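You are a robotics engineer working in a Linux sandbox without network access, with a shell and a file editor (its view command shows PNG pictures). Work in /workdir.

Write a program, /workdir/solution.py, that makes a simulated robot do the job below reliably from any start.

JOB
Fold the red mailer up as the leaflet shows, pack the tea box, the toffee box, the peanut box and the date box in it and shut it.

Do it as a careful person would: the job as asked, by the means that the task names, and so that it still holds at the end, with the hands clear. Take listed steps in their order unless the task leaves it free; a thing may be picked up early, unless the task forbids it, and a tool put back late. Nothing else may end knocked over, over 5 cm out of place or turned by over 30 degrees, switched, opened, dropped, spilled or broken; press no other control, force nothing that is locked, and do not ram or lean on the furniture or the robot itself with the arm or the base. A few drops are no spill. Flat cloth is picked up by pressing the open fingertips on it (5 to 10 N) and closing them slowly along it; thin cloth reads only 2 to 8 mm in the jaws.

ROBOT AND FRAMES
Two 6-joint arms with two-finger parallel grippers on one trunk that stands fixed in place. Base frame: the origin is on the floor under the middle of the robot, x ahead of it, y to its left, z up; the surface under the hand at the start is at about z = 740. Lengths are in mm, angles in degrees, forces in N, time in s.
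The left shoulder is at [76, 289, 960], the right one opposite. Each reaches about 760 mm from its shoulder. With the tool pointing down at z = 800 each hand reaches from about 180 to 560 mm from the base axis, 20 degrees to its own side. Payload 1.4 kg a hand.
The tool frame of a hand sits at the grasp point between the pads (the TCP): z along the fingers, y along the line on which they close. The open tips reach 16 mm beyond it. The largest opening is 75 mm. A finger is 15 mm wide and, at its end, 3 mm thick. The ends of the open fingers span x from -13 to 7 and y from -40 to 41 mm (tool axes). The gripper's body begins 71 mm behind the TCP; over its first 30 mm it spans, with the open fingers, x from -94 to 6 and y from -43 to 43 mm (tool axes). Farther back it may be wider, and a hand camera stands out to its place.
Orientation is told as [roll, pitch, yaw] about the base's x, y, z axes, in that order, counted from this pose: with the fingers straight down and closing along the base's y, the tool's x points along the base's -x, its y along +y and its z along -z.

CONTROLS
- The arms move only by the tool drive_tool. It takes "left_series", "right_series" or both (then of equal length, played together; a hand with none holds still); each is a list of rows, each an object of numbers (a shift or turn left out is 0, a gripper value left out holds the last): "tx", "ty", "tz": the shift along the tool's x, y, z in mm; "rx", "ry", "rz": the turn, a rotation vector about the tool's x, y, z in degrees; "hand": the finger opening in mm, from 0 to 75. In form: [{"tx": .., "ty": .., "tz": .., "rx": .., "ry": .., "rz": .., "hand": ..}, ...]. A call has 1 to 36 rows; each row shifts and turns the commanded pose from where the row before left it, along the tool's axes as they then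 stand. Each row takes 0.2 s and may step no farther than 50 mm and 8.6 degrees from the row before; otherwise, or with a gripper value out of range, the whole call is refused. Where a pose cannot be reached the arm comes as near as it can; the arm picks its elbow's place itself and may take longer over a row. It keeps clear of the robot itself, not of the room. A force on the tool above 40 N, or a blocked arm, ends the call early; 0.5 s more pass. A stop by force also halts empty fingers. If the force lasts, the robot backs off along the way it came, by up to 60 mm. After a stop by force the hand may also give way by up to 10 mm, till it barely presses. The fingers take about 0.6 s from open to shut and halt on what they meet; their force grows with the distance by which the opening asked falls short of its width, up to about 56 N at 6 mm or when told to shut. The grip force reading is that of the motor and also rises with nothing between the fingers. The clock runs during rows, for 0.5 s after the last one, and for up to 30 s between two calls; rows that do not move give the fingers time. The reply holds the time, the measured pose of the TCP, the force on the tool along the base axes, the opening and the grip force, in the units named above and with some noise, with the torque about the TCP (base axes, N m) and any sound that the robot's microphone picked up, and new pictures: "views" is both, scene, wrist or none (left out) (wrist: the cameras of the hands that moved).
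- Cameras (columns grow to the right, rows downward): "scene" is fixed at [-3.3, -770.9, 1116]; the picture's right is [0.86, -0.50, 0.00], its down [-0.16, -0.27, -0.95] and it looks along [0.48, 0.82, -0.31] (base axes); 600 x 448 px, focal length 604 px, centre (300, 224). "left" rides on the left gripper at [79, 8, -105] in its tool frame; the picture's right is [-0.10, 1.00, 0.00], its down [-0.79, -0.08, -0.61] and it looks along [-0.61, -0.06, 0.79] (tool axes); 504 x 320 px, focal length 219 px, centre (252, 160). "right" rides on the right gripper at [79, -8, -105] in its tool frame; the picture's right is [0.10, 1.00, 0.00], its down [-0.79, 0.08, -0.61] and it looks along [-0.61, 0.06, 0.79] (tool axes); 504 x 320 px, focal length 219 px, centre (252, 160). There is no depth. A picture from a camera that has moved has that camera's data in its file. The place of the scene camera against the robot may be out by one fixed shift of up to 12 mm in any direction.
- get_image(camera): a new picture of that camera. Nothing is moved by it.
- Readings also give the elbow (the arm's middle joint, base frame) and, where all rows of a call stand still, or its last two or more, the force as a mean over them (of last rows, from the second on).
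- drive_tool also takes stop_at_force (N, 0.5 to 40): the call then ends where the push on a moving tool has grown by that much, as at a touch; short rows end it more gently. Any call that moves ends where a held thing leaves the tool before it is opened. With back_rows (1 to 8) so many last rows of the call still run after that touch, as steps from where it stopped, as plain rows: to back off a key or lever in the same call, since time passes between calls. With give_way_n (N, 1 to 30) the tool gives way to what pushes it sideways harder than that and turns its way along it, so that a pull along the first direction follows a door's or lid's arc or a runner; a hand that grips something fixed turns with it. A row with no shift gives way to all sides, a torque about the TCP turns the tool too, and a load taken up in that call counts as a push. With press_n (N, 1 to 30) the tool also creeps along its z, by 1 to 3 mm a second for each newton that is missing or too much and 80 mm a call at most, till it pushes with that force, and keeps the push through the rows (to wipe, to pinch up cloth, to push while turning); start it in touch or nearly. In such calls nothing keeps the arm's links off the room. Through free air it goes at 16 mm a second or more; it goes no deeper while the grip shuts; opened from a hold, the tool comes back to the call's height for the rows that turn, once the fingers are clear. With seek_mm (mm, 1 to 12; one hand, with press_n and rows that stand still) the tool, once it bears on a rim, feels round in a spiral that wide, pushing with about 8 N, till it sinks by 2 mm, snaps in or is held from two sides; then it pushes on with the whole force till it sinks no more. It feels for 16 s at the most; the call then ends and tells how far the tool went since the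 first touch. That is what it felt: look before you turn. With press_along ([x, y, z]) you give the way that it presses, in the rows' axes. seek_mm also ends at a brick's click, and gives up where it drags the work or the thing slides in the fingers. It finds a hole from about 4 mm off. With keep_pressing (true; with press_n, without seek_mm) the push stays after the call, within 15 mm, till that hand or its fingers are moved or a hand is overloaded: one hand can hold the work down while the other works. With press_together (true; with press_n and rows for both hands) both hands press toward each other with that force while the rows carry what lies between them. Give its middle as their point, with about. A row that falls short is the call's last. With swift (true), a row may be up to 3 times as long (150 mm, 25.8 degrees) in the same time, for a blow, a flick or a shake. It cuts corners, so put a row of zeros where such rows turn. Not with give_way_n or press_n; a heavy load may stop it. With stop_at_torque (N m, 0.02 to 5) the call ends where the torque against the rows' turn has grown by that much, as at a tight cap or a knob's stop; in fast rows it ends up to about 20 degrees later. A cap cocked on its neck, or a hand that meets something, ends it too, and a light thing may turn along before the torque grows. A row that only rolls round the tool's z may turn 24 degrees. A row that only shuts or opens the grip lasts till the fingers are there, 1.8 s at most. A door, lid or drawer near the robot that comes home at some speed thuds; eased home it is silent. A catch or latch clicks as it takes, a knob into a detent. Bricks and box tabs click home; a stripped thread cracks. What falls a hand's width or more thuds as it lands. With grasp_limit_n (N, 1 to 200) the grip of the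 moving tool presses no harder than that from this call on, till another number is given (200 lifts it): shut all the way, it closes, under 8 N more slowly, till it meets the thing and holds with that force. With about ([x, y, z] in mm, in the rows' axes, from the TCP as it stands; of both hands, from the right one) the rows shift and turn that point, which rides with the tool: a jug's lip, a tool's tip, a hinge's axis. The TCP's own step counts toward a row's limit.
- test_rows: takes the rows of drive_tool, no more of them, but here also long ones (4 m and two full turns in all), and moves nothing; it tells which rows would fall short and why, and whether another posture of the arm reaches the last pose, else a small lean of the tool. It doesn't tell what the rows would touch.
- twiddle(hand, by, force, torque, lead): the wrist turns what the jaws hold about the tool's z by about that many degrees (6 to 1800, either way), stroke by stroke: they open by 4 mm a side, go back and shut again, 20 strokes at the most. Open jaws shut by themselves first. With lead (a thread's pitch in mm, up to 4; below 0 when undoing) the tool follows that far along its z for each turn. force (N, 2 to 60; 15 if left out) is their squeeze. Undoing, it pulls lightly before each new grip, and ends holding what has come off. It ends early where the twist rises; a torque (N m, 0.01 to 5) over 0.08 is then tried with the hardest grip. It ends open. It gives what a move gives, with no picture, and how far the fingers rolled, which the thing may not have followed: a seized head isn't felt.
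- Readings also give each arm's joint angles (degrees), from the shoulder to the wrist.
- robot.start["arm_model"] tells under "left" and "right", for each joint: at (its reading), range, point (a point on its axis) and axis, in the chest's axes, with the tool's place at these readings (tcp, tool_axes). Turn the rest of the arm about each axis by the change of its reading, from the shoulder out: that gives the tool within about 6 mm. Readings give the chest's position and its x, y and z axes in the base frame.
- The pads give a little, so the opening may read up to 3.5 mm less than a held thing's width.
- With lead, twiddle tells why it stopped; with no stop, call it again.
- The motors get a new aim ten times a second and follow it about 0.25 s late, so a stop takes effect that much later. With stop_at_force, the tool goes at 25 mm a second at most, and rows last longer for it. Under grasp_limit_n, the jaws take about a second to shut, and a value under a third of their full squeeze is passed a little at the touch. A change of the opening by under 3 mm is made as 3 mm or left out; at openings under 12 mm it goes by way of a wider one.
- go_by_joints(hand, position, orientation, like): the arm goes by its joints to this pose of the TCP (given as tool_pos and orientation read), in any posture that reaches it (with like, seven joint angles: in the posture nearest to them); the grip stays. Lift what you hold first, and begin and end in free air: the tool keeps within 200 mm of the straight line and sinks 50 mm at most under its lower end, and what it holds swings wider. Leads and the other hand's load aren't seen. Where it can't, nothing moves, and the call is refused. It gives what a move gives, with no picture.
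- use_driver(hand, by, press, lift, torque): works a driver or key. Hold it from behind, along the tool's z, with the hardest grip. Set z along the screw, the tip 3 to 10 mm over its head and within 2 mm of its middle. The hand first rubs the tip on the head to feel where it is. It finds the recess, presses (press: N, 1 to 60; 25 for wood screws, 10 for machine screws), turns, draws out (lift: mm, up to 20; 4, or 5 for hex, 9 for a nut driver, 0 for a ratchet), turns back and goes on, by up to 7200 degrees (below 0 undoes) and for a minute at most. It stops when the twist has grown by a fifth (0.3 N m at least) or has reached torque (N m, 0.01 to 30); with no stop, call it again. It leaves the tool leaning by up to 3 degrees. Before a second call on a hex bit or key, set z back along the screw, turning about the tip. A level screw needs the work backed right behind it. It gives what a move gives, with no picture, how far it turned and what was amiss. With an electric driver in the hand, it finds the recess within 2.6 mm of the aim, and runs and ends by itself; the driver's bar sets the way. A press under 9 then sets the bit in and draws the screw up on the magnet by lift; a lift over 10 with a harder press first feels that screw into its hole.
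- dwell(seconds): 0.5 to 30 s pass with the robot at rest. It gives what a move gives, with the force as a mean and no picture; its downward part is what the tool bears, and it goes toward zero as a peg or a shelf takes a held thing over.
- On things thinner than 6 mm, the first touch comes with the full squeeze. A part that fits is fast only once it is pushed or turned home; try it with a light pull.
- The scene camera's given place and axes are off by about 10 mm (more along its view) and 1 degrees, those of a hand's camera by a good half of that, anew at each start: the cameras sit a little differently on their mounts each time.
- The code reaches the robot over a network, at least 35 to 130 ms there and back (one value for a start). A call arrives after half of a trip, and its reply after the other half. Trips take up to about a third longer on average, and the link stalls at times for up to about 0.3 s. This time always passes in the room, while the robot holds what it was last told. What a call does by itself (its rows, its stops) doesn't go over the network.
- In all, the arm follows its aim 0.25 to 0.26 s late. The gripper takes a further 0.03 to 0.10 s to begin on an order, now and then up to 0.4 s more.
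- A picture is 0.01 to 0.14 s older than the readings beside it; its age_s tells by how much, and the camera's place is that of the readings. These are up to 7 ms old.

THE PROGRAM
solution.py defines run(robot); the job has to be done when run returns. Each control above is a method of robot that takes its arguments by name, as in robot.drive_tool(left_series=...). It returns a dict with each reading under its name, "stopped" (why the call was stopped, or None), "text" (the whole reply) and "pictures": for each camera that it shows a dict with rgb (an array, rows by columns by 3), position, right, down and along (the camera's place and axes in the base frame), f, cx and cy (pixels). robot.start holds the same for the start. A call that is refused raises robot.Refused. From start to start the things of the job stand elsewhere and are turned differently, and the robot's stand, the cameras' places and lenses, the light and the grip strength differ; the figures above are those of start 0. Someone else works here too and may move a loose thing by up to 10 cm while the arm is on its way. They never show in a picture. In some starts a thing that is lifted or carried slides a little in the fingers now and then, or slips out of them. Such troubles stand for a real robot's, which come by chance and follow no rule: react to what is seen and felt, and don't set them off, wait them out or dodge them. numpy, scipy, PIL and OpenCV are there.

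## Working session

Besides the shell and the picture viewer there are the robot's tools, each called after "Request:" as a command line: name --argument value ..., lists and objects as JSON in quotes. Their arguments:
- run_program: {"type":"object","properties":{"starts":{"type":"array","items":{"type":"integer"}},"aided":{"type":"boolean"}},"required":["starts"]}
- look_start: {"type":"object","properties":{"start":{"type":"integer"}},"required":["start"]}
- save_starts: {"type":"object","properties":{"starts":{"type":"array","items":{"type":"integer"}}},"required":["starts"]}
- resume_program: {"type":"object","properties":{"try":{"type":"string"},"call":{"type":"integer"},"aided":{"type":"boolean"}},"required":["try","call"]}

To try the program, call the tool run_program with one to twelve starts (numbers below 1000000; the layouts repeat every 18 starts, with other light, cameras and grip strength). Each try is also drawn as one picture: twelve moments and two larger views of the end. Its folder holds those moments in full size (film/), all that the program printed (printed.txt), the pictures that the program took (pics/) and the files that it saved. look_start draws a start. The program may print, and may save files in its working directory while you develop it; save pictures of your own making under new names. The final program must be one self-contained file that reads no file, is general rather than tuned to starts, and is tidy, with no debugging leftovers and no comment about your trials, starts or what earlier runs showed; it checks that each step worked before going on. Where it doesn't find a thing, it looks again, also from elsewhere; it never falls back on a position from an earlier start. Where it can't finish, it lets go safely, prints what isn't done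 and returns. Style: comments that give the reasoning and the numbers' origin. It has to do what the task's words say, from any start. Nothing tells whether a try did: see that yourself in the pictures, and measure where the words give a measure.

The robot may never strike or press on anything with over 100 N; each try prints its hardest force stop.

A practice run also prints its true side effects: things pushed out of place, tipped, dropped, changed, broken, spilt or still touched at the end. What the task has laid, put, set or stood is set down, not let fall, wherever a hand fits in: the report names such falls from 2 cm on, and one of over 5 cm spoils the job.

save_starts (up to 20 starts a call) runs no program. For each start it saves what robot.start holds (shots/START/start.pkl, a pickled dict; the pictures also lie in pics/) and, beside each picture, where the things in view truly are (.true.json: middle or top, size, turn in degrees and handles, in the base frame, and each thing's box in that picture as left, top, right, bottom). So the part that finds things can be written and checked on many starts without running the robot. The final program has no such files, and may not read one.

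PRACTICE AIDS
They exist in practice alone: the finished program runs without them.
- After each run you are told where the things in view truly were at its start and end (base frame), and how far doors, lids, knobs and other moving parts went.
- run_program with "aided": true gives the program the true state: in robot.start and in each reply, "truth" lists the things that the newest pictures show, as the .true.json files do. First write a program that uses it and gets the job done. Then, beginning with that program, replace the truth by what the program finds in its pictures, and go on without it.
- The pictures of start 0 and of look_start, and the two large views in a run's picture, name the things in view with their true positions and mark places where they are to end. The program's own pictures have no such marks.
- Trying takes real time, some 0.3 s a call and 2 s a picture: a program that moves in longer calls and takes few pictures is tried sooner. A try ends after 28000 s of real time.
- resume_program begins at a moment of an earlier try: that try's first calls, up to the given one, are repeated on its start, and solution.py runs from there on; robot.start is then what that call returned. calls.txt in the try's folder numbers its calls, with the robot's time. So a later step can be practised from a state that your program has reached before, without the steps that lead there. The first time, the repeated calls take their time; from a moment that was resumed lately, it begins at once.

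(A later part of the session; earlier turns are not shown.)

```bash
cd /workdir && cat src/7_job.py && cat mk && cat dev/sab.py && cat dev/hook.py
```

```text
# --------------------------------------------------------------------------------------------------------- the job

class Job:
    """The steps in the leaflet's order. Each is repeated until the cameras show that it is done."""

    def __init__(self, robot):
        self.bench = Bench(robot)
        self.mailer, self.packer, self.calibrated = self.bench.mailer, None, False
        self.left, self.right = Side(self.bench, 'left'), Side(self.bench, 'right')

    def survey(self):
        self.bench.rig.find_commands()
        pictures = self.bench.survey(TOUR[2::2])
        packer = Packer(self.bench)
        for box in packer.boxes:
            packer.find(box, pictures)
        self.packer = packer

    def calibrate(self):
        self.bench.survey(TOUR)
        self.calibrated = True

    def in_place(self, tolerance=(12, 20, 6)):
        x, y, yaw = self.mailer.pose - WORK_POSE
        return all(abs(vec(x, y, wrap(yaw))) < tolerance)

    def fold(self, action, *sides):
        """A fold as a step: by these sides in turn, after bringing the mailer back if it has strayed."""
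        turns = cycle(sides)

        def step():
            if not self.in_place((28, 45, 14)):
                bring_back(self.right)
                self.bench.look()
            action(next(turns))
            self.bench.look()

        return step

    def with_box(self, action, boxes):
        """Do something with the nearest of these boxes; if that goes wrong, find it anew."""
        box = min(boxes, key=lambda box: (-box.lift, box.pose[0]))
        try:
            action(box)
        except Setback as setback:
            print(f'Looking for the {box.name} again: {setback}')
            self.bench.withdraw()
            self.packer.find(box)

    def steps(self):
        """(what, action, test that it is done, most tries)"""
        left, right, boxes, fold = self.left, self.right, self.bench.boxes, self.fold

        def slide():
            self.bench.slide_blank()
            self.bench.look()

        def in_the_way():
            return [box for box in boxes if self.packer.in_the_way(box)]

        def loose():
            return [box for box in boxes if not self.packer.packed(box)]

        def ears_in(side):
            return lambda: min(side.angle('front ear'), side.angle('back ear')) > 70

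        def shut():
            return left.angle('lid') > 84 and min(left.angle('tuck'), left.angle('wing'), right.angle('wing')) > 72

        def past(side, name, angle):
            return lambda: side.angle(name) > angle

        return [
            ('find the mailer and the boxes', self.survey, lambda: self.packer, 3),
            ('make room', lambda: self.with_box(self.packer.set_aside, in_the_way()), lambda: not in_the_way(), 12),
            ('lay the blank straight', slide, self.in_place, 9),
            ('calibrate the arms', self.calibrate, lambda: self.calibrated, 3),
            ('lift the back wall', fold(lift_back, right, left), past(right, 'back', 30), 6),
            ('lift the front wall', fold(lift_front, right, left), past(right, 'front', 28), 4),
            ('stand the back wall up', fold(crease_back, right, left), past(right, 'back', 78), 4),
            ('stand the front wall up', fold(crease_front, right, left), past(right, 'front', 76), 4),
            ('fold the right ears in', fold(fold_ears, right), ears_in(right), 4),
            ('fold the left ears in', fold(fold_ears, left), ears_in(left), 4),
            ('roll and lock the left wall', fold(fold_side, left), past(left, 'outer', 80), 4),    # unlocked, it falls
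            ('roll and lock the right wall', fold(fold_side, right), past(right, 'outer', 80), 4),  # back to about 50
            ('pack the four boxes', lambda: self.with_box(self.packer.pack, loose()), lambda: not loose(), 12),
            ('fold the tuck in', fold(crease_tuck, right, left), past(right, 'tuck', 35), 4),
            ('fold the right wing in', fold(crease_wing, right), past(right, 'wing', 80), 4),
            ('fold the left wing in', fold(crease_wing, left), past(left, 'wing', 80), 4),
            ('shut the lid', fold(shut_lid, left, right), shut, 3)]

    def achieve(self, what, action, done, tries):
        for _ in range(tries):
            if done():
                return
            try:
                action()
            except Setback as setback:
                print(f'Trying to {what}: {setback}')
                self.bench.withdraw()
                if self.packer:
                    self.bench.look()
        if not done():
            raise GiveUp(f"it didn't work in {tries} tries")


def run(robot):
    job = Job(robot)
    steps = job.steps()
    for number, step in enumerate(steps):
        try:
            job.achieve(*step)
        except (GiveUp, Setback) as reason:
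            print(f'Giving up: {reason}. Not done: ' + '; '.join(what for what, *_ in steps[number:]) + '.')
            return
    print('The mailer is folded, packed and shut.')
#!/usr/bin/env python3
"""mk [final] [cheat] [stop=..] [resume=folder:step]"""
import sys,glob,pickle,os
os.chdir('/workdir'); o=dict((a.split('=')+[True])[:2] for a in sys.argv[1:])
s=''.join(open(f).read() for f in sorted(glob.glob('src/[0-9]_*.py')))
if 'final' not in o:
    R=o.get('resume') and o['resume'].split(':')
    X=o.get('x') and open(o['x']).read()
    s+=f"CHEAT,STOP,RESUME,SPLIT,FINE,EXTRA={'cheat' in o},{o.get('stop')!r},{R!r},{o.get('split')!r},{int('fine' in o)},{X!r}\n"+open('dev/hook.py').read()
    if R: print([m[:2] for m in pickle.load(open(f'runs/{R[0]}/marks.pkl','rb')) if R[1] in m[0]][0])
open('solution.py','w').write(s); compile(s,'solution.py','exec')
def _lay():
    if 'lay' not in _C:
        import json
        p = [t['centre'] for t in _C['spy'].start['truth'] if t['name'] == 'red mailer'][0]
        def d(n): return min([np.linalg.norm(np.subtract(t['centre'], p)) for c in ('scene', 'left', 'right') for t in json.load(open(f'/workdir/shots/{n}/pics/000_{c}.true.json'))['things'] if t['name'] == 'red mailer'] + [999])
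        _C['lay'] = min(range(18), key=d)
    return _C['lay']
def _once(k):
    if k in _C: return False
    _C[k] = 1; print('SAB', k); return True
_m1 = Rig.move
def _m2(self, paths=None, grips=None, *a, **kw):
    f = _sys._getframe(2); name, L, step = f.f_code.co_name, f.f_locals, _C.get('step', '')
    try: lay = _lay()
    except Exception: lay = -1
    if name == 'fold_side' and 'shut' in L and (lay, 'left' in step) in ((4, True), (5, False)):
        if _C.setdefault('fs', f) is f and (grips is None or grips.get(L['side'].hand) == 0) and kw.get('wait'):
            _once('no rocking'); return
    if name == 'shut_lid' and lay == 7 and L.get('lid') == 70 and _once('lid'): raise Setback('sabotage')
    if name == 'pack' and lay == 10 and 'gate' in L and _once('drop'):
        _m1(self, paths, grips, *a, **kw); return _m1(self, grips={L['hand']: 75}, wait=2)
    return _m1(self, paths, grips, *a, **kw)
_m2.__code__ = _m2.__code__.replace(co_name='_move')
Rig.move = _m2
_a1 = Job.achieve
def _a2(self, what, *a):
    if what == 'fold the right ears in' and _C.get('lay') == 9: WORK_POSE[1] = 70
    if what == 'fold the left ears in': WORK_POSE[1] = 0
    return _a1(self, what, *a)
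Job.achieve = _a2
_cf = Bench.confirm
def _cf2(self):
    try: _cf(self)
    finally: print(f'  . bare {self.bare:.3f}')
Bench.confirm = _cf2


# ===================== development hook =====================
import sys as _sys, pickle as _pk, traceback as _tb, time as _time, copy as _copy
np.set_printoptions(precision=1, suppress=True, linewidth=200)
_N = {'front wall': 'front', 'back wall': 'back', 'lid': 'lid', 'tuck flap': 'tuck'}
for _s in SIGN:
    _N.update({f'{_s} front ear': f'{_s} front ear', f'{_s} back ear': f'{_s} back ear', f'{_s} outer wall': f'{_s} outer', f'{_s} wall top': f'{_s} ridge', f'{_s} inner wall': f'{_s} inner', f'{_s} lid wing': f'{_s} wing'})
def _ab(n): return n[:3].upper() if ' ' not in n else ''.join(w[0] for w in n.split()).upper()
def _v(a, d=0): return '(' + ','.join(f'{x:.{d}f}' for x in a) + ')'
def _state(job):
    b = job.bench
    return _copy.deepcopy(dict(job={k: v for k, v in job.__dict__.items() if k not in ('bench', 'mailer', 'packer', 'left', 'right', 'rig')},
        bench={k: v for k, v in b.__dict__.items() if k not in ('rig', 'mailer', 'boxes')}, rig={k: v for k, v in b.rig.__dict__.items() if k != 'robot'},
        packer=job.packer and {k: v for k, v in job.packer.__dict__.items() if k not in ('bench', 'rig', 'mailer', 'boxes')},
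        things=[{k: v for k, v in t.__dict__.items() if k not in ('chart', 'rim', 'rim_plate', 'rim_way', 'spots', 'spot_plate', 'plates', 'moves', 'colour', 'thickness', 'screen', 'outlines')} for t in (b.mailer, *b.boxes)]))
def _load(job, s):
    b = job.bench; s = _copy.deepcopy(s); job.__dict__.update(s['job']); b.__dict__.update(s['bench'])
    for h, a in s['rig'].pop('arms').items(): b.rig.arms[h].__dict__.update(a.__dict__)
    b.rig.__dict__.update(s['rig'])
    for t, d in zip((b.mailer, *b.boxes), s['things']): t.__dict__.update(d)
    if s['packer']: job.packer = Packer(b); job.packer.__dict__.update(s['packer'])
def _enc(o):
    if isinstance(o, (Arm, Way)): return {'__c': type(o).__name__, **_enc(o.__dict__)}
    if isinstance(o, dict): return {k: _enc(v) for k, v in o.items() if not callable(v)}
    if isinstance(o, list): return [_enc(v) for v in o]
    return o
def _dec(o):
    if isinstance(o, dict):
        d = {k: _dec(v) for k, v in o.items()}
        if '__c' in d: x = object.__new__(globals()[d.pop('__c')]); x.__dict__.update(d); return x
        return d
    return [_dec(v) for v in o] if isinstance(o, list) else o
class _Spy:
    def __init__(s, robot):
        s.robot, s.start, s.Refused, s.n, s.T, s.A, s.shown, s.pics, s.age = robot, robot.start, robot.Refused, 0, {}, {}, {}, [], {}
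        s.note(robot.start)
    def note(s, r):
        T = {t['name'].replace('red mailer ', ''): t for t in r.get('truth') or []}; s.T.update(T); s.clock = r.get('clock') or s.__dict__.get('clock', 0)
        for k, t in T.items():
            if k in _N: s.A[_N[k]] = t['now']; s.age[_N[k]] = s.n
        m = T.get('red mailer')
        if m:
            for key, sg, kids in (('back', 1, ('lid', 'left back ear', 'right back ear')), ('front', -1, ('left front ear', 'right front ear'))):
                P = [np.array(T[k]['pivot']) - m['centre'] for k in kids if k in T]
                if key + ' wall' not in T and P: p = P[0] if key == 'back' and 'lid' in T else np.mean(P, 0); s.A[key] = atan2(p[2], sg * (p @ heading(m['yaw'] + 90)) - 51.5); s.age[key] = s.n
    def pose(s, name='red mailer'):
        m = s.T.get(name)
        return vec(*m['centre'][:2], wrap(m['yaw'] + 90)) if m else vec(0, 0, 0)
    def __getattr__(s, name):
        def f(**kw):
            s.n += 1; r = getattr(s.robot, name)(**kw); s.note(r)
            for k, p in (r.get('pictures') or {}).items(): s.pics.append((k, p))
            return r
        return f
def _where():
    return [f'{f.name}:{f.lineno}' for f in _tb.extract_stack() if f.name not in ('move', '_move', '<genexpr>', 'call', '_call', '_where', 'dwell', 'both', '_look', '_seen', '<lambda>')][-1]
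_C = {}
_call0, _look0, _seen0, _ach0, _survey0, _run0 = Rig.call, Bench.look, Packer.seen, Job.achieve, Bench.survey, run
def _call(self, control, **kw):
    r = _call0(self, control, **kw); spy, B = self.robot, inverse(_C['job'].mailer.base); out = ''
    for h, arm in self.arms.items():
        if h + '_series' in kw:
            w = arm.way(arm.motors, arm.goal.tip); s = SIGN[h]; W = 1 / (FRICTION_LAG * STIFFNESS)
            J = np.array([np.cross(l[:3, :3] @ a, w.place - l[:3, 3]) for l, a in zip(arm.links(arm.motors), (-s * Z, Y, Y, Y, -s * X, -s * Z))])
            F = np.linalg.lstsq(J * W[:, None], (arm.aim - arm.motors) * STIFFNESS * W, rcond=None)[0]
            out += f' {h[0]}{_v(carry(B, w.place), FINE)}F{_v(B[:3, :3] @ F, FINE)}o{arm.opening:.0f}'
    now = {_ab(k): round(v) for k, v in spy.A.items()}; now['M'] = _v(spy.pose()); now['tilt'] = spy.T.get('red mailer', {}).get('tilt', 0)
    ch = {k: v for k, v in now.items() if (v != spy.shown.get(k) if k == 'M' else abs(v - spy.shown.get(k, 0)) > 1)}; spy.shown.update(ch)
    print(f'  .{spy.n}', _where() + out, *[f'{k}={v}' for k, v in sorted(ch.items())], r.get('heard') or '', r['stopped'] or '')
    return r
def _keep(kind, before, args):
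    spy = _C['spy']
    pics = [(k, {**p, 'rgb': cv2.imencode('.png', np.ascontiguousarray(p['rgb']), [cv2.IMWRITE_PNG_COMPRESSION, 1])[1]}) for k, p in spy.pics]; spy.pics = []
    with open('looks.pkl', 'ab') as f: _pk.dump(dict(kind=kind, n=spy.n, state=_enc(before), pics=pics, T=spy.T, A=spy.A, age=spy.age, args=args, step=_C.get('step')), f)
def _look(self, *a, **kw):
    spy, before, unsure, t = self.rig.robot, _state(_C['job']), list(self.unsure), _time.process_time(); spy.pics = []
    try: return _look0(self, *a, **kw)
    finally:
        A = self.mailer.angles; fresh = {k for k in A if spy.age.get(k, -9) > spy.n - 4}
        print(f' look {spy.n} {_v(self.mailer.pose)} d{_v(wrap(self.mailer.pose - spy.pose() - getattr(self, "gauge", 0)))} s{self.support:.2f}', *[f'{_ab(k)}={A[k]:.0f}/{spy.A.get(k, 0):.0f}{"" if k in fresh else "?"}' for k in A if k in unsure or (k in fresh and abs(A[k] - spy.A[k]) > 8)], f'{_time.process_time() - t:.1f}s')
        _keep('look', before, (a, kw))
        if CHEAT: A.update({k: v for k, v in spy.A.items() if k in fresh or (k in unsure and 'ridge' not in k and spy.age[k] > spy.n - 12)})
def _seen(self, box, pictures, reach, *a, **kw):
    spy, before = self.rig.robot, _state(_C['job']); r = _seen0(self, box, pictures, reach, *a, **kw); d = box.pose - spy.pose(box.name) - self.bench.gauge; d[2] = wrap(d[2], 180); t = spy.T.get(box.name, {})
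    print(f'  seen {spy.n} {box.name[:3]} {r} {_v(box.pose)} d{_v(d)} z{t.get("centre", [0] * 3)[2] - 749:.0f} {t.get("tilt") or ""}'); _keep('seen', before, (box.name, reach)); return r
def _survey(self, *a):
    before = _state(_C['job'])
    try: return _survey0(self, *a)
    finally:
        self.gauge = wrap(self.mailer.pose - self.rig.robot.pose()); print(f' survey {_v(self.mailer.pose)} gauge{_v(self.gauge)} misfit {getattr(self, "misfit", 0):.2f}'); _keep('survey', before, ())
class _Stop(BaseException): pass
def _achieve(self, what, *a):
    spy = _C['spy']; _C['job'] = self; _C['step'] = what
    if _C.get('resume'):
        if _C['resume'][0] != what: return
        _, spy.n, s = _C.pop('resume'); _load(self, _dec(s))
    _C['marks'].append((what, spy.n, _enc(_state(self)))); _pk.dump(_C['marks'], open('marks.pkl', 'wb'))
    print(f'== {what} #{spy.n} t{spy.clock:.0f}')
    if STOP and STOP in what: raise _Stop
    return _ach0(self, what, *a)
_move0 = Rig.move
def _move(self, paths=None, grips=None, *a, wait=0, **kw):
    if not (SPLIT and paths and any(w in _where() for w in SPLIT.split(','))): return _move0(self, paths, grips, *a, wait=wait, **kw)
    n = max(map(len, paths.values()))
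    for i in range(n): _move0(self, {h: [p[min(i, len(p) - 1)]] for h, p in paths.items()}, grips, *a, wait=wait * (i == n - 1), **kw)
Rig.move = _move
Rig.call, Bench.look, Packer.seen, Job.achieve, Bench.survey = _call, _look, _seen, _achieve, _survey
if EXTRA: exec(EXTRA)
def run(robot):
    old = _sys.stdout; _sys.stdout = open('out.txt', 'w', buffering=1); _C.update(spy=_Spy(robot), marks=[])
    if RESUME: _C['resume'] = [m for m in _pk.load(open(f'/workdir/runs/{RESUME[0]}/marks.pkl', 'rb')) if RESUME[1] in m[0]][0]
    if RESUME: _C['spy'].start = _pk.load(open('/workdir/shots/0/start.pkl', 'rb'))
    try: _run0(_C['spy'])
    except _Stop: pass
    except Exception as e: print('EXC', repr(e), [f'{f.name}:{f.lineno}' for f in _tb.extract_tb(e.__traceback__)[1:]])
    finally: print(f'== end #{_C["spy"].n} t{_C["spy"].clock:.0f} cpu{_time.process_time():.0f}'); _sys.stdout = old
```

```bash
cd /workdir && cat src/1_arm.py src/4_bench.py
```

```text
"""Fold the red mailer as its leaflet shows, pack the four small boxes in it and shut it.

The arms' readings are degrees off, while card has to be caught by a 3 mm edge. So the flat blank first serves as a
calibration target for both arms and all three cameras. From then on a hinged model of the mailer is fitted to the
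pictures before and after every fold. One hand holds the work while the other folds; forces are made by aiming the
soft joints past the contact. Lengths are in mm, angles in degrees, forces in N.
"""
from functools import lru_cache
from itertools import cycle

import cv2
import numpy as np
from scipy.spatial import ConvexHull

TABLE = 740.0                                   # height of the table top, from the task
SIGN = {'left': 1, 'right': -1}
OTHER = {'left': 'right', 'right': 'left'}
X, Y, Z = np.eye(3)


class Setback(Exception):
    """A step went wrong in a way that a fresh look and another try may mend."""


class GiveUp(Exception):
    """The job can't be finished."""


# ---------------------------------------------------------------------------------------------------------- frames

def vec(*numbers):
    return np.array(numbers, float)


def unit(v):
    return v / np.linalg.norm(v, axis=-1, keepdims=True).clip(1e-9)


def sin(angle):
    return np.sin(np.radians(angle))


def cos(angle):
    return np.cos(np.radians(angle))


def atan2(y, x):
    return np.degrees(np.arctan2(y, x))


def wrap(angle, period=360):
    return (angle + period / 2) % period - period / 2


def heading(azimuth):
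    return vec(cos(azimuth), sin(azimuth), 0)


def turn(vector):
    """The rotation matrix of a rotation vector."""
    return cv2.Rodrigues(np.radians(vector, dtype=float))[0]


def turn_vector(matrix):
    return np.degrees(cv2.Rodrigues(matrix[:3, :3].copy())[0].ravel())


def frame(rotation=np.eye(3), origin=(0, 0, 0)):
    matrix = np.eye(4)
    matrix[:3, :3], matrix[:3, 3] = rotation, origin
    return matrix


def inverse(matrix):
    return frame(matrix[:3, :3].T, -matrix[:3, 3] @ matrix[:3, :3])


def carry(matrix, points):
    return points @ matrix[:3, :3].T + matrix[:3, 3]


def about(point, vector, shift=0):
    """A turn about a point, followed by a shift."""
    rotation = turn(vector)
    return frame(rotation, point - rotation @ point + shift)


def on_table(x, y, yaw):
    return frame(turn(Z * yaw), (x, y, TABLE))


def grid(*axes):
    return np.stack(np.meshgrid(*axes, indexing='ij'), -1).reshape(-1, len(axes)).astype(float)


def pointing(fingers, camera_side):
    """Tool axes with the fingers along one direction and the camera's side as near as can be to another."""
    z = unit(fingers)
    x = unit(camera_side - z * (camera_side @ z))
    return np.column_stack([x, np.cross(z, x), z])


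def leaning(to_x, to_y, camera_azimuth):
    """Tool axes of a hand whose body leans by these angles toward +x and +y from its fingertips."""
    return pointing(-vec(sin(to_x) / cos(to_x), sin(to_y) / cos(to_y), 1), heading(camera_azimuth))


def reaching(azimuth, tilt):
    """Tool axes of a hand that points toward an azimuth, `tilt` off straight down, with the camera underneath."""
    return pointing(heading(azimuth) * sin(tilt) - Z * cos(tilt), -heading(azimuth))


FINGERTIPS = vec(2, 0, 16)                      # middle of the shut fingers' ends, in the tool frame


class Way:
    """A waypoint: the tool's point `tip` lies at `place`, with these tool axes, and pushes with `force`."""

    def __init__(self, place, axes, force=(0, 0, 0), tip=FINGERTIPS):
        self.place, self.axes, self.force, self.tip = vec(*place), axes, vec(*force), vec(*tip)

    @property
    def tool(self):
        return frame(self.axes, self.place - self.axes @ self.tip)

    def by(self, x=0, y=0, z=0, force=(0, 0, 0)):
        return Way(self.place + (x, y, z), self.axes, force, self.tip)

    def carried(self, matrix):
        rotation = matrix[:3, :3]
        return Way(carry(matrix, self.place), rotation @ self.axes, rotation @ self.force, self.tip)

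    def mirrored(self):
        flip = np.diag([1., -1, 1])
        return Way(flip @ self.place, flip @ self.axes @ flip, flip @ self.force, flip @ self.tip)


# ------------------------------------------------------------------------------------------------------------ arms

# Link lengths and joint ranges as in robot.start["arm_model"], without its third joint, which never moves.
UPPER_ARM, FOREARM, FOREARM_CRANK, WRIST, TOOL = 264.0, 252.24, 13.76, 74.0, vec(44, 0, 166.3)
JOINT_RANGE = np.array([[-148, -88, FOREARM_CRANK + 4, -88, 2, -118], [173, 118, 175, 88, 178, 118]])
# Measured from command against reading: stiffness in N mm per degree, and the lag that friction leaves.
STIFFNESS = np.radians([80, 80, 80, 10, 10, 10]) * 1000
FRICTION_LAG = vec(.13, .40, .22, .22, .26, .20)
# What can be wrong with an arm, as usual value and spread, from fits to pictures of a known shape: six joint zeros,
# tilt and shift of the shoulder, turn and shift of the camera, and the sag of joints 2 to 5 in degrees per N m.
ARM_ERROR = np.r_[[0] * 6, 0, -1, [0] * 9, .07, .04, .3, .6]
ARM_SPREAD = np.r_[1, 1.5, 1.5, 3, 3, 3, .6, .6, 12, 6, 6, [.5] * 3, [4] * 3, .04, .06, .2, .4]
SCENE_SPREAD = vec(1, 1, 1, 10, 10, 15)         # the scene camera's turn and shift, from the task


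def link_frames(hand, q):
    """The frames after each joint, and last the tool's, for joint angles q."""
    s = SIGN[hand]
    joints = ((-s * q[0] * Z, (60, 300 * s, 960)), (q[1] * Y, (20, 0, 0)), (q[2] * Y, (0, 0, UPPER_ARM)),
              (q[3] * Y, (-60, 0, 245)), (s * (90 - q[4]) * X, (0, 0, WRIST)), (-s * q[5] * Z, (0, 0, 0)),
              (0 * Z, TOOL))
    frames = [np.eye(4)]
    for vector, origin in joints:
        frames.append(frames[-1] @ frame(turn(vector), origin))
    return frames[1:]


def joint_angles(hand, tool):
    """Inverse of link_frames with the elbow up; beyond its reach the arm is stretched out."""
    s = SIGN[hand]
    wrist = carry(tool, -TOOL) - (60, 300 * s, 960)
    azimuth = atan2(wrist[1], wrist[0])
    axes = turn(-azimuth * Z) @ tool[:3, :3]
    swing, pitch = atan2(-axes[1, 2], np.hypot(axes[0, 2], axes[2, 2])), atan2(axes[0, 2], axes[2, 2]) % 360
    roll = (turn(pitch * Y) @ turn(swing * X)).T @ axes
    out, up = np.hypot(*wrist[:2]) - 20 - WRIST * sin(pitch), wrist[2] - WRIST * cos(pitch)
    cosine = (out ** 2 + up ** 2 - UPPER_ARM ** 2 - FOREARM ** 2) / (2 * UPPER_ARM * FOREARM)
    bend = np.degrees(np.arccos(np.clip(cosine, -1, 1)))
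    shoulder = atan2(out, up) - atan2(FOREARM * sin(bend), UPPER_ARM + FOREARM * cos(bend))
    elbow = bend + FOREARM_CRANK
    return vec(-s * azimuth, shoulder, elbow, pitch - shoulder - elbow, 90 - s * swing,
               -s * atan2(roll[1, 0], roll[0, 0]))


@lru_cache(None)
def hand_solids(hand, opening):
    """Corners of convex solids round the hand, in the tool frame, measured from pictures of the gripper."""
    sections = ((16, -3, 2.5), (-10, -23, 8), (-30, -43, 14.5), (-42, -63, 19), (-50, -92, 21), (-62, -92, 21))
    fingers = [np.vstack([grid((back, 7), s * (opening / 2 + vec(0, thick)), [z]) for z, back, thick in pair])
               for pair in zip(sections, sections[1:]) for s in (1, -1)]
    body, stalk = grid((-94, 7), (-43, 43), (-100, -62)), grid((-10, 80), (-12, 12), (-135, -112))
    return fingers + [body, stalk, grid((74, 104), 8 * SIGN[hand] + vec(-15, 15), (-133, -103))]


class Arm:
    """One arm: its calibration, and what its motors were last told."""

    def __init__(self, hand, start):
        self.hand, self.error = hand, ARM_ERROR
        self.mount = inverse(self.told_tool(start)) @ told_camera(start['pictures'][hand])
        self.read(start)
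        self.rest_at(self.motors)

    def told_tool(self, reply):
        roll, pitch, yaw = reply[self.hand + '_orientation']
        axes = turn(yaw * Z) @ turn(pitch * Y) @ turn(roll * X) @ np.diag([-1., 1, -1])
        return frame(axes, reply[self.hand + '_tool_pos'])

    def read(self, reply):
        self.motors = joint_angles(self.hand, self.told_tool(reply))
        self.opening = reply[self.hand + '_opening']

    def rest_at(self, motors):
        """Take these angles as the standing command, with no force in it."""
        self.aim, self.lead, self.goal = motors, np.zeros(6), self.way(motors)

    def true_of_told(self, q, error):
        """Where the shoulder truly is, and how far the joints truly are from their readings."""
        pitch, swing = q[1:4].sum(), q[4] - 90
        wrist = sin(pitch) * (.94 + .63 * cos(swing))           # torques of the links' own weights, N m
        elbow = wrist + .0182 * FOREARM * sin(q[1] + q[2] - FOREARM_CRANK)
        torques = vec(elbow + .0283 * UPPER_ARM * sin(q[1]), elbow, wrist, .63 * cos(pitch) * sin(swing))
        shoulder = about(vec(60, 300 * SIGN[self.hand], 960), np.r_[error[6:8], 0], error[8:11])
        return shoulder, error[:6] + np.r_[0, error[17:] * torques, 0]

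    def links(self, motors, error=None):
        shoulder, off = self.true_of_told(motors, self.error if error is None else error)
        return [shoulder @ link for link in link_frames(self.hand, motors + off)]

    def camera_mount(self, error):
        return self.mount @ frame(turn(error[11:14]), error[14:17])

    def way(self, motors, tip=FINGERTIPS):
        tool = self.links(motors)[-1]
        return Way(carry(tool, tip), tool[:3, :3], tip=tip)

    def motors_for(self, way):
        """The command that makes the tool take this pose and push with its force."""
        way = way.carried(inverse(self.true_of_told(self.motors, self.error)[0]))
        q = joint_angles(self.hand, way.tool)
        motors = q - self.true_of_told(q - self.error[:6], self.error)[1]
        if way.force.any():
            s = SIGN[self.hand]
            motors += [np.cross(link[:3, :3] @ axis, way.place - link[:3, 3]) @ way.force
                       for link, axis in zip(link_frames(self.hand, q), (-s * Z, Y, Y, Y, -s * X, -s * Z))] / STIFFNESS
        return motors

    def leeway(self, way):
        """Degrees left to the nearest joint stop."""
        motors = self.motors_for(way)
        return min((motors - JOINT_RANGE[0]).min(), (JOINT_RANGE[1] - motors).min())

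    def limbs(self, motors):
        """Centres of balls of 38 mm radius that cover the arm from the shoulder to the gripper's body."""
        links = self.links(motors)
        spans = ((1, (0, 0, 0), (0, 0, 264), 10), (2, (-55, 0, 0), (-60, 0, 245), 10), (3, (0, -15, 0), (0, 15, 0), 2),
                 (3, (-64, 0, 73), (0, 0, 73), 3), (5, (0, 0, 20), (0, 0, 50), 2))
        return np.vstack([carry(links[i], np.linspace(a, b, n)) for i, a, b, n in spans])

    def between(self, start, end, share):
        """The tip goes straight; the hand turns as its joints would, which is the way round that they allow."""
        if share >= 1:
            return end
        q = [joint_angles(self.hand, way.tool) for way in (start, end)]
        axes = link_frames(self.hand, q[0] + share * (q[1] - q[0]))[-1][:3, :3]
        return Way(start.place + share * (end.place - start.place), axes,
                   start.force + share * (end.force - start.force), start.tip + share * (end.tip - start.tip))

    def step(self, start, end):
        """Shift and turn, in the tool's axes, from one command to the next."""
        change = inverse(link_frames(self.hand, start)[-1]) @ link_frames(self.hand, end)[-1]
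        return np.r_[change[:3, 3], turn_vector(change)]

    def steps_to(self, way, count):
        """That many steps to a waypoint, each joint leading by its friction lag; also the new aim and lead."""
        steps, aim, lead = [], self.aim, self.lead
        for share in np.arange(1, count + 1) / count:
            new = self.motors_for(self.between(self.goal, way, share)).clip(JOINT_RANGE[0] + 1, JOINT_RANGE[1] - 1)
            new_lead = np.clip(lead + 2 * (new - aim), -FRICTION_LAG, FRICTION_LAG)
            steps.append(self.step(aim + lead, new + new_lead))
            aim, lead = new, new_lead
        return steps, aim, lead


class Rig:
    """The robot: both arms, moved together along waypoints in the base frame, and the cameras."""

    def __init__(self, robot):
        self.robot, self.clicks, self.scene_error = robot, 0, np.zeros(6)
        self.arms = {hand: Arm(hand, robot.start) for hand in SIGN}

    def call(self, control, **arguments):
        reply = getattr(self.robot, control)(**arguments)
        self.clicks += 'click' in str(reply.get('heard'))
        for arm in self.arms.values():
            arm.read(reply)
        return reply

    def move(self, paths=None, grips=None, mm=40, degrees=6.5, wait=0, **options):
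        """Both hands pass their n-th waypoints together, at most `mm` and `degrees` a row; then `wait` still rows."""
        def size(steps, shift, angle):
            return max(max(np.linalg.norm(s[:3]) / shift, np.linalg.norm(s[3:]) / angle) for s in steps)

        grips = grips or {}
        paths = {**{hand: [self.arms[hand].goal] for hand in grips}, **(paths or {})}
        steps = {hand: [] for hand in paths}
        for leg in range(max(map(len, paths.values()))):
            ways = {self.arms[hand]: path[min(leg, len(path) - 1)] for hand, path in paths.items()}
            count = 1 + int(size([arm.step(arm.aim, arm.motors_for(way)) for arm, way in ways.items()], mm, degrees))
            while True:
                plans = {arm: arm.steps_to(way, count) for arm, way in ways.items()}
                excess = max(size(plan[0], 49, 8.4) for plan in plans.values())     # just under drive_tool's limits
                if excess <= 1:
                    break
                if count > 150:
                    raise Setback('no smooth way for the arm')
                count = 1 + int(count * excess)
            for arm, (new, arm.aim, arm.lead) in plans.items():
                arm.goal = ways[arm]
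                steps[arm.hand] += new
        series = {hand + '_series': [dict(zip(('tx', 'ty', 'tz', 'rx', 'ry', 'rz'), map(float, step)),
                                          **({'hand': float(grips[hand])} if hand in grips else {}))
                                     for step in steps[hand] + [np.zeros(6)] * wait] for hand in paths}
        for first in range(0, max(map(len, series.values())), 36):
            try:
                reply = self.call('drive_tool', **{k: rows[first:first + 36] for k, rows in series.items()}, **options)
                trouble = reply['stopped'] or next((key for key in reply if 'out of reach' in key), None)
            except self.robot.Refused as refusal:
                trouble = f'refused: {refusal}'
            if trouble:
                for hand in paths:
                    self.arms[hand].rest_at(self.arms[hand].motors)
                raise Setback(trouble)

    def dwell(self, seconds):
        self.call('dwell', seconds=seconds)

    def find_commands(self):
        """Rows are relative, and a stop leaves the command unknown. In free air it is the mean of the readings after
        coming to rest from two opposite sides."""
        readings = []
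        for side in (1, -1):
            series = {}
            for hand, arm in self.arms.items():
                path = [arm.aim + arm.lead + side * off for off in (0, 1.5, 1.5, .8, .3, 0, 0)]
                series[hand + '_series'] = [dict(zip(('tx', 'ty', 'tz', 'rx', 'ry', 'rz'), map(float, arm.step(a, b))))
                                            for a, b in zip(path, path[1:])]
            self.call('drive_tool', **series)
            readings.append([arm.motors for arm in self.arms.values()])
        for arm, motors in zip(self.arms.values(), np.mean(readings, 0)):
            arm.rest_at(motors)

    def pictures(self, *cameras):
        return [Picture(self, name, self.robot.get_image(camera=name)['pictures'][name])
                for name in cameras or ('scene', 'left', 'right')]


# ------------------------------------------------------------------------------------------------------- the bench

WORK_POSE = vec(405, 0, 0)                      # where both arms reach every crease with joint travel to spare
BLANK_MIDDLE = vec(36, 0, 3)                    # centre of the smallest circle round the blank
# Poses are written for the right hand in the mailer's frame, and mirrored for the left.
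HOME = Way((8, -175, 205), leaning(0, -5, -90))                 # clear of the raised lid, with all the mailer in view
# Views of the blank that turn each wrist joint about as widely as the folds will.
TOUR = [Way(view[:3], leaning(*view[3:])) for view in (
    (0, -160, 90, 0, -3, -90), (110, -160, 110, -10, -25, -65), (-10, -130, 120, -10, -38, -85),
    (0, -170, 130, 15, -15, -125), (-60, -110, 110, -28, -5, 180), (0, -120, 90, 5, -38, 165),
    (-40, -140, 70, 0, 5, 160), (-20, -150, 150, -5, -10, -160))]


class Side:
    """One hand at work and the other holding. Plans are written as if the right hand worked, on the right side."""

    def __init__(self, bench, hand):
        self.bench, self.rig, self.mailer, self.hand, self.other = bench, bench.rig, bench.mailer, hand, OTHER[hand]

    def in_base(self, way):
        return (way if self.hand == 'right' else way.mirrored()).carried(self.mailer.base)

    def move(self, work=None, hold=None, grip=None, hold_grip=None, **options):
        paths = {hand: [self.in_base(way) for way in (path if isinstance(path, list) else [path])]
                 for hand, path in ((self.hand, work), (self.other, hold)) if path}
        grips = {hand: opening for hand, opening in ((self.hand, grip), (self.other, hold_grip)) if opening is not None}
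        self.rig.move(paths, grips, **options)

    def tip(self):
        """Where the working tip has got to."""
        arm = self.rig.arms[self.hand]
        return carry(inverse(self.mailer.base), arm.way(arm.motors, arm.goal.tip).place) * (1, -SIGN[self.hand], 1)

    def plate(self, name):
        name = name.replace('_', ' ')
        return name if name in self.mailer.plates else f'{self.hand} {name}'

    def angle(self, name):
        return self.mailer.angles[self.plate(name)]

    def expect(self, **hinges):
        """Note for the next look where hinges should now be, as (usual, least, most)."""
        for name, (usual, *span) in hinges.items():
            self.mailer.angles[self.plate(name)], self.bench.unsure[self.plate(name)] = usual, span


class Bench:
    """The robot and what it knows of the table."""

    def __init__(self, robot):
        self.rig, self.mailer = Rig(robot), make_mailer()
        self.boxes = [make_box(name, self.mailer) for name in BOX_COLOURS]
        self.mailer.pose, self.unsure = WORK_POSE, {}

    def both(self, *ways, base=None, opening=75, **options):
        """Both hands along mirrored waypoints."""
        base = on_table(*self.mailer.pose.clip((370, -120, -10), (440, 120, 10))) if base is None else base
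        self.rig.move({'right': [way.carried(base) for way in ways],
                       'left': [way.mirrored().carried(base) for way in ways]}, dict.fromkeys(SIGN, opening), **options)

    def withdraw(self):
        """From wherever a step broke off: stop pushing, let go, draw the fingers out along their length, go home."""
        for hand, arm in self.rig.arms.items():
            here = arm.way(arm.motors)
            out = here.by(*(-50 * here.axes[:, 2]))
            try:
                self.rig.move({hand: [here]}, {hand: min(arm.opening + 12, 75)}, wait=2)
                self.rig.move({hand: [out, out.by(y=40 * SIGN[hand], z=max(TABLE + 150 - out.place[2], 0))]}, mm=25)
            except Setback as setback:
                print(f'The {hand} hand is hindered on its way out: {setback}')
        self.both(HOME)
        self.rig.find_commands()

    def moved_to(self, pose):
        """Note the mailer's new pose; packed boxes go along."""
        motion, self.mailer.pose = on_table(*pose) @ inverse(self.mailer.base), pose
        for box in self.boxes:
            if box.lift:
                box.pose = np.r_[carry(motion, box.base[:3, 3])[:2], box.pose[2] + turn_vector(motion)[2]]

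    def look(self):
        """Update the mailer's pose and hinges. If it isn't where it was left, search as far as it may be moved."""
        mailer = self.mailer
        pose, angles = mailer.pose, dict(mailer.angles)
        pictures = self.rig.pictures()
        for reach in (None, (130, 130, 30), (200, 300, 180)):
            mailer.pose, mailer.angles = pose, dict(angles)
            for picture in pictures:
                picture.slip = np.zeros(6)
            if reach:
                search(mailer, pictures, reach, (16, 16, 10))
            fit(mailer, pictures, (12, 7, 4), hinges=[20 if name in self.unsure else 1 for name in angles])
            mailer.angles.update({name: angles[name] for name in self.unsure})
            for name, (least, most) in [*self.unsure.items()] * min(len(self.unsure), 2):
                scan(mailer, pictures, name, np.arange(least, most + 1, 3.))
            free = [3 * (name.split()[-1] not in ('ridge', 'inner', 'ear') or name in self.unsure) for name in angles]
            self.support = fit(mailer, pictures, (6, 3, 2), hinges=free)   # those three hardly show in the outline
            if self.support > .55:
                self.unsure, found, mailer.pose = {}, mailer.pose, pose
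                self.moved_to(found)
                return pictures
        mailer.pose, mailer.angles = pose, angles
        raise Setback("the mailer isn't seen as expected")

    def confirm(self):
        """Just before touching the mailer: bare table where it should be means that someone has moved it."""
        spots, bare, in_view = self.mailer.surface()[:len(self.mailer.spots)], 0, 20
        for picture in self.rig.pictures('left', 'right'):
            pixels = picture.project(spots)
            bare += sample(picture.clear * (picture.hsv[..., 1] < .2), pixels).sum()
            in_view += sample(picture.clear, pixels).sum()
        self.bare = bare / in_view
        if bare > .2 * in_view:                                 # some 30 mm or more
            raise Setback('the mailer has been moved')

    def survey(self, views):
        """Find the flat blank, and calibrate on it from these views. Returns the pictures."""
        for hands in (HOME, HOME.by(-40, -120, 60)):            # the second time with the hands elsewhere
            self.both(hands)
            pictures = self.rig.pictures()
            self.mailer.pose = WORK_POSE
            if any(search(self.mailer, [picture], (200, 320, 180), (20, 20, 10)) > .55 for picture in pictures):
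                break
        else:
            raise Setback("the flat mailer isn't in view")
        middle = carry(self.mailer.base, BLANK_MIDDLE)
        base = on_table(np.clip(middle[0] - BLANK_MIDDLE[0], 380, 420), np.clip(middle[1], -100, 100), 0)
        for view in views:
            self.both(view, base=base, wait=1)
            pictures += self.rig.pictures('left', 'right')
        self.both(HOME, base=base)
        pictures += self.rig.pictures('scene')
        self.misfit = calibrate(self.rig, self.mailer, pictures)
        if self.misfit > 2.5:                                   # about 1 if nothing has moved meanwhile
            raise Setback("the views of the blank don't agree")
        return pictures

    def slide_blank(self):
        """One stroke toward the work pose. Two fingertips, wide apart, press the blank and carry it along: their
        friction on the card (0.6 or more) beats the card's on the table (about 0.4)."""
        middle, goal = carry(self.mailer.base, BLANK_MIDDLE), carry(on_table(*WORK_POSE), BLANK_MIDDLE)
        wanted = wrap(WORK_POSE[2] - self.mailer.pose[2])
        strokes = 1 + int(abs(wanted) / 70)                     # farther, and the hands would be one behind the other
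        yaw = wanted / strokes
        pivot = goal - X * min(abs(wanted), 22)                 # turn a little nearer, clear of the leaflet
        stops = [(middle, -yaw / 2)] + [(pivot, yaw * share) for share in np.linspace(-.5, .5, 2 + int(abs(yaw) / 8))]
        stops += [(goal, yaw / 2)] * (strokes == 1)
        paths, push = {}, np.interp(abs(yaw), (10, 30), (6, 12))    # a turn needs a firm hold; a light one is more exact
        for hand, s in SIGN.items():
            radii = np.arange(60, 70 / max(sin(abs(yaw) / 2), .45), 5)             # keeps clear of the table's edge
            patches = middle + s * radii[:, None, None] * heading(90 - yaw / 2) + grid((-10, 10), (-10, 10), [0])
            radius = radii[(self.mailer.plate_at(carry(inverse(self.mailer.base), patches)) >= 0).all(1)].max()
            places = np.array([centre + radius * s * heading(90 + angle) for centre, angle in stops])
            for tilt in range(5, 46, 5):                        # the more upright a finger, the steadier its pressure
                ways = [Way(place, reaching(atan2(place[1] - 300 * s, place[0] - 60), tilt)) for place in places]
                if min(self.rig.arms[hand].leeway(way.by(z=up)) for way in ways for up in (0, 70)) > 15:
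                    break
            paths[hand] = [way.by(force=push * (.42 * unit(b.place - a.place) - Z))
                           for a, b in zip(ways, ways[1:]) if np.linalg.norm(b.place - a.place) > 1 for way in (a, b)]
        self.rig.move({hand: [path[0].by(z=70), path[0].by(z=10)] for hand, path in paths.items()},
                      dict.fromkeys(SIGN, 0), grasp_limit_n=25, wait=2)
        self.rig.move({hand: [path[0].by(z=-2), path[0].by(force=-push * Z), *path] for hand, path in paths.items()}, mm=10)
        self.rig.move({hand: [path[-1].by(force=-3 * Z), path[-1].by(z=5), path[-1].by(z=70)]
                       for hand, path in paths.items()})
        self.mailer.pose = np.r_[stops[-1][0][:2] - BLANK_MIDDLE[0] * heading(self.mailer.pose[2] + yaw)[:2],
                                 wrap(self.mailer.pose[2] + yaw)]
        self.both(HOME)
```

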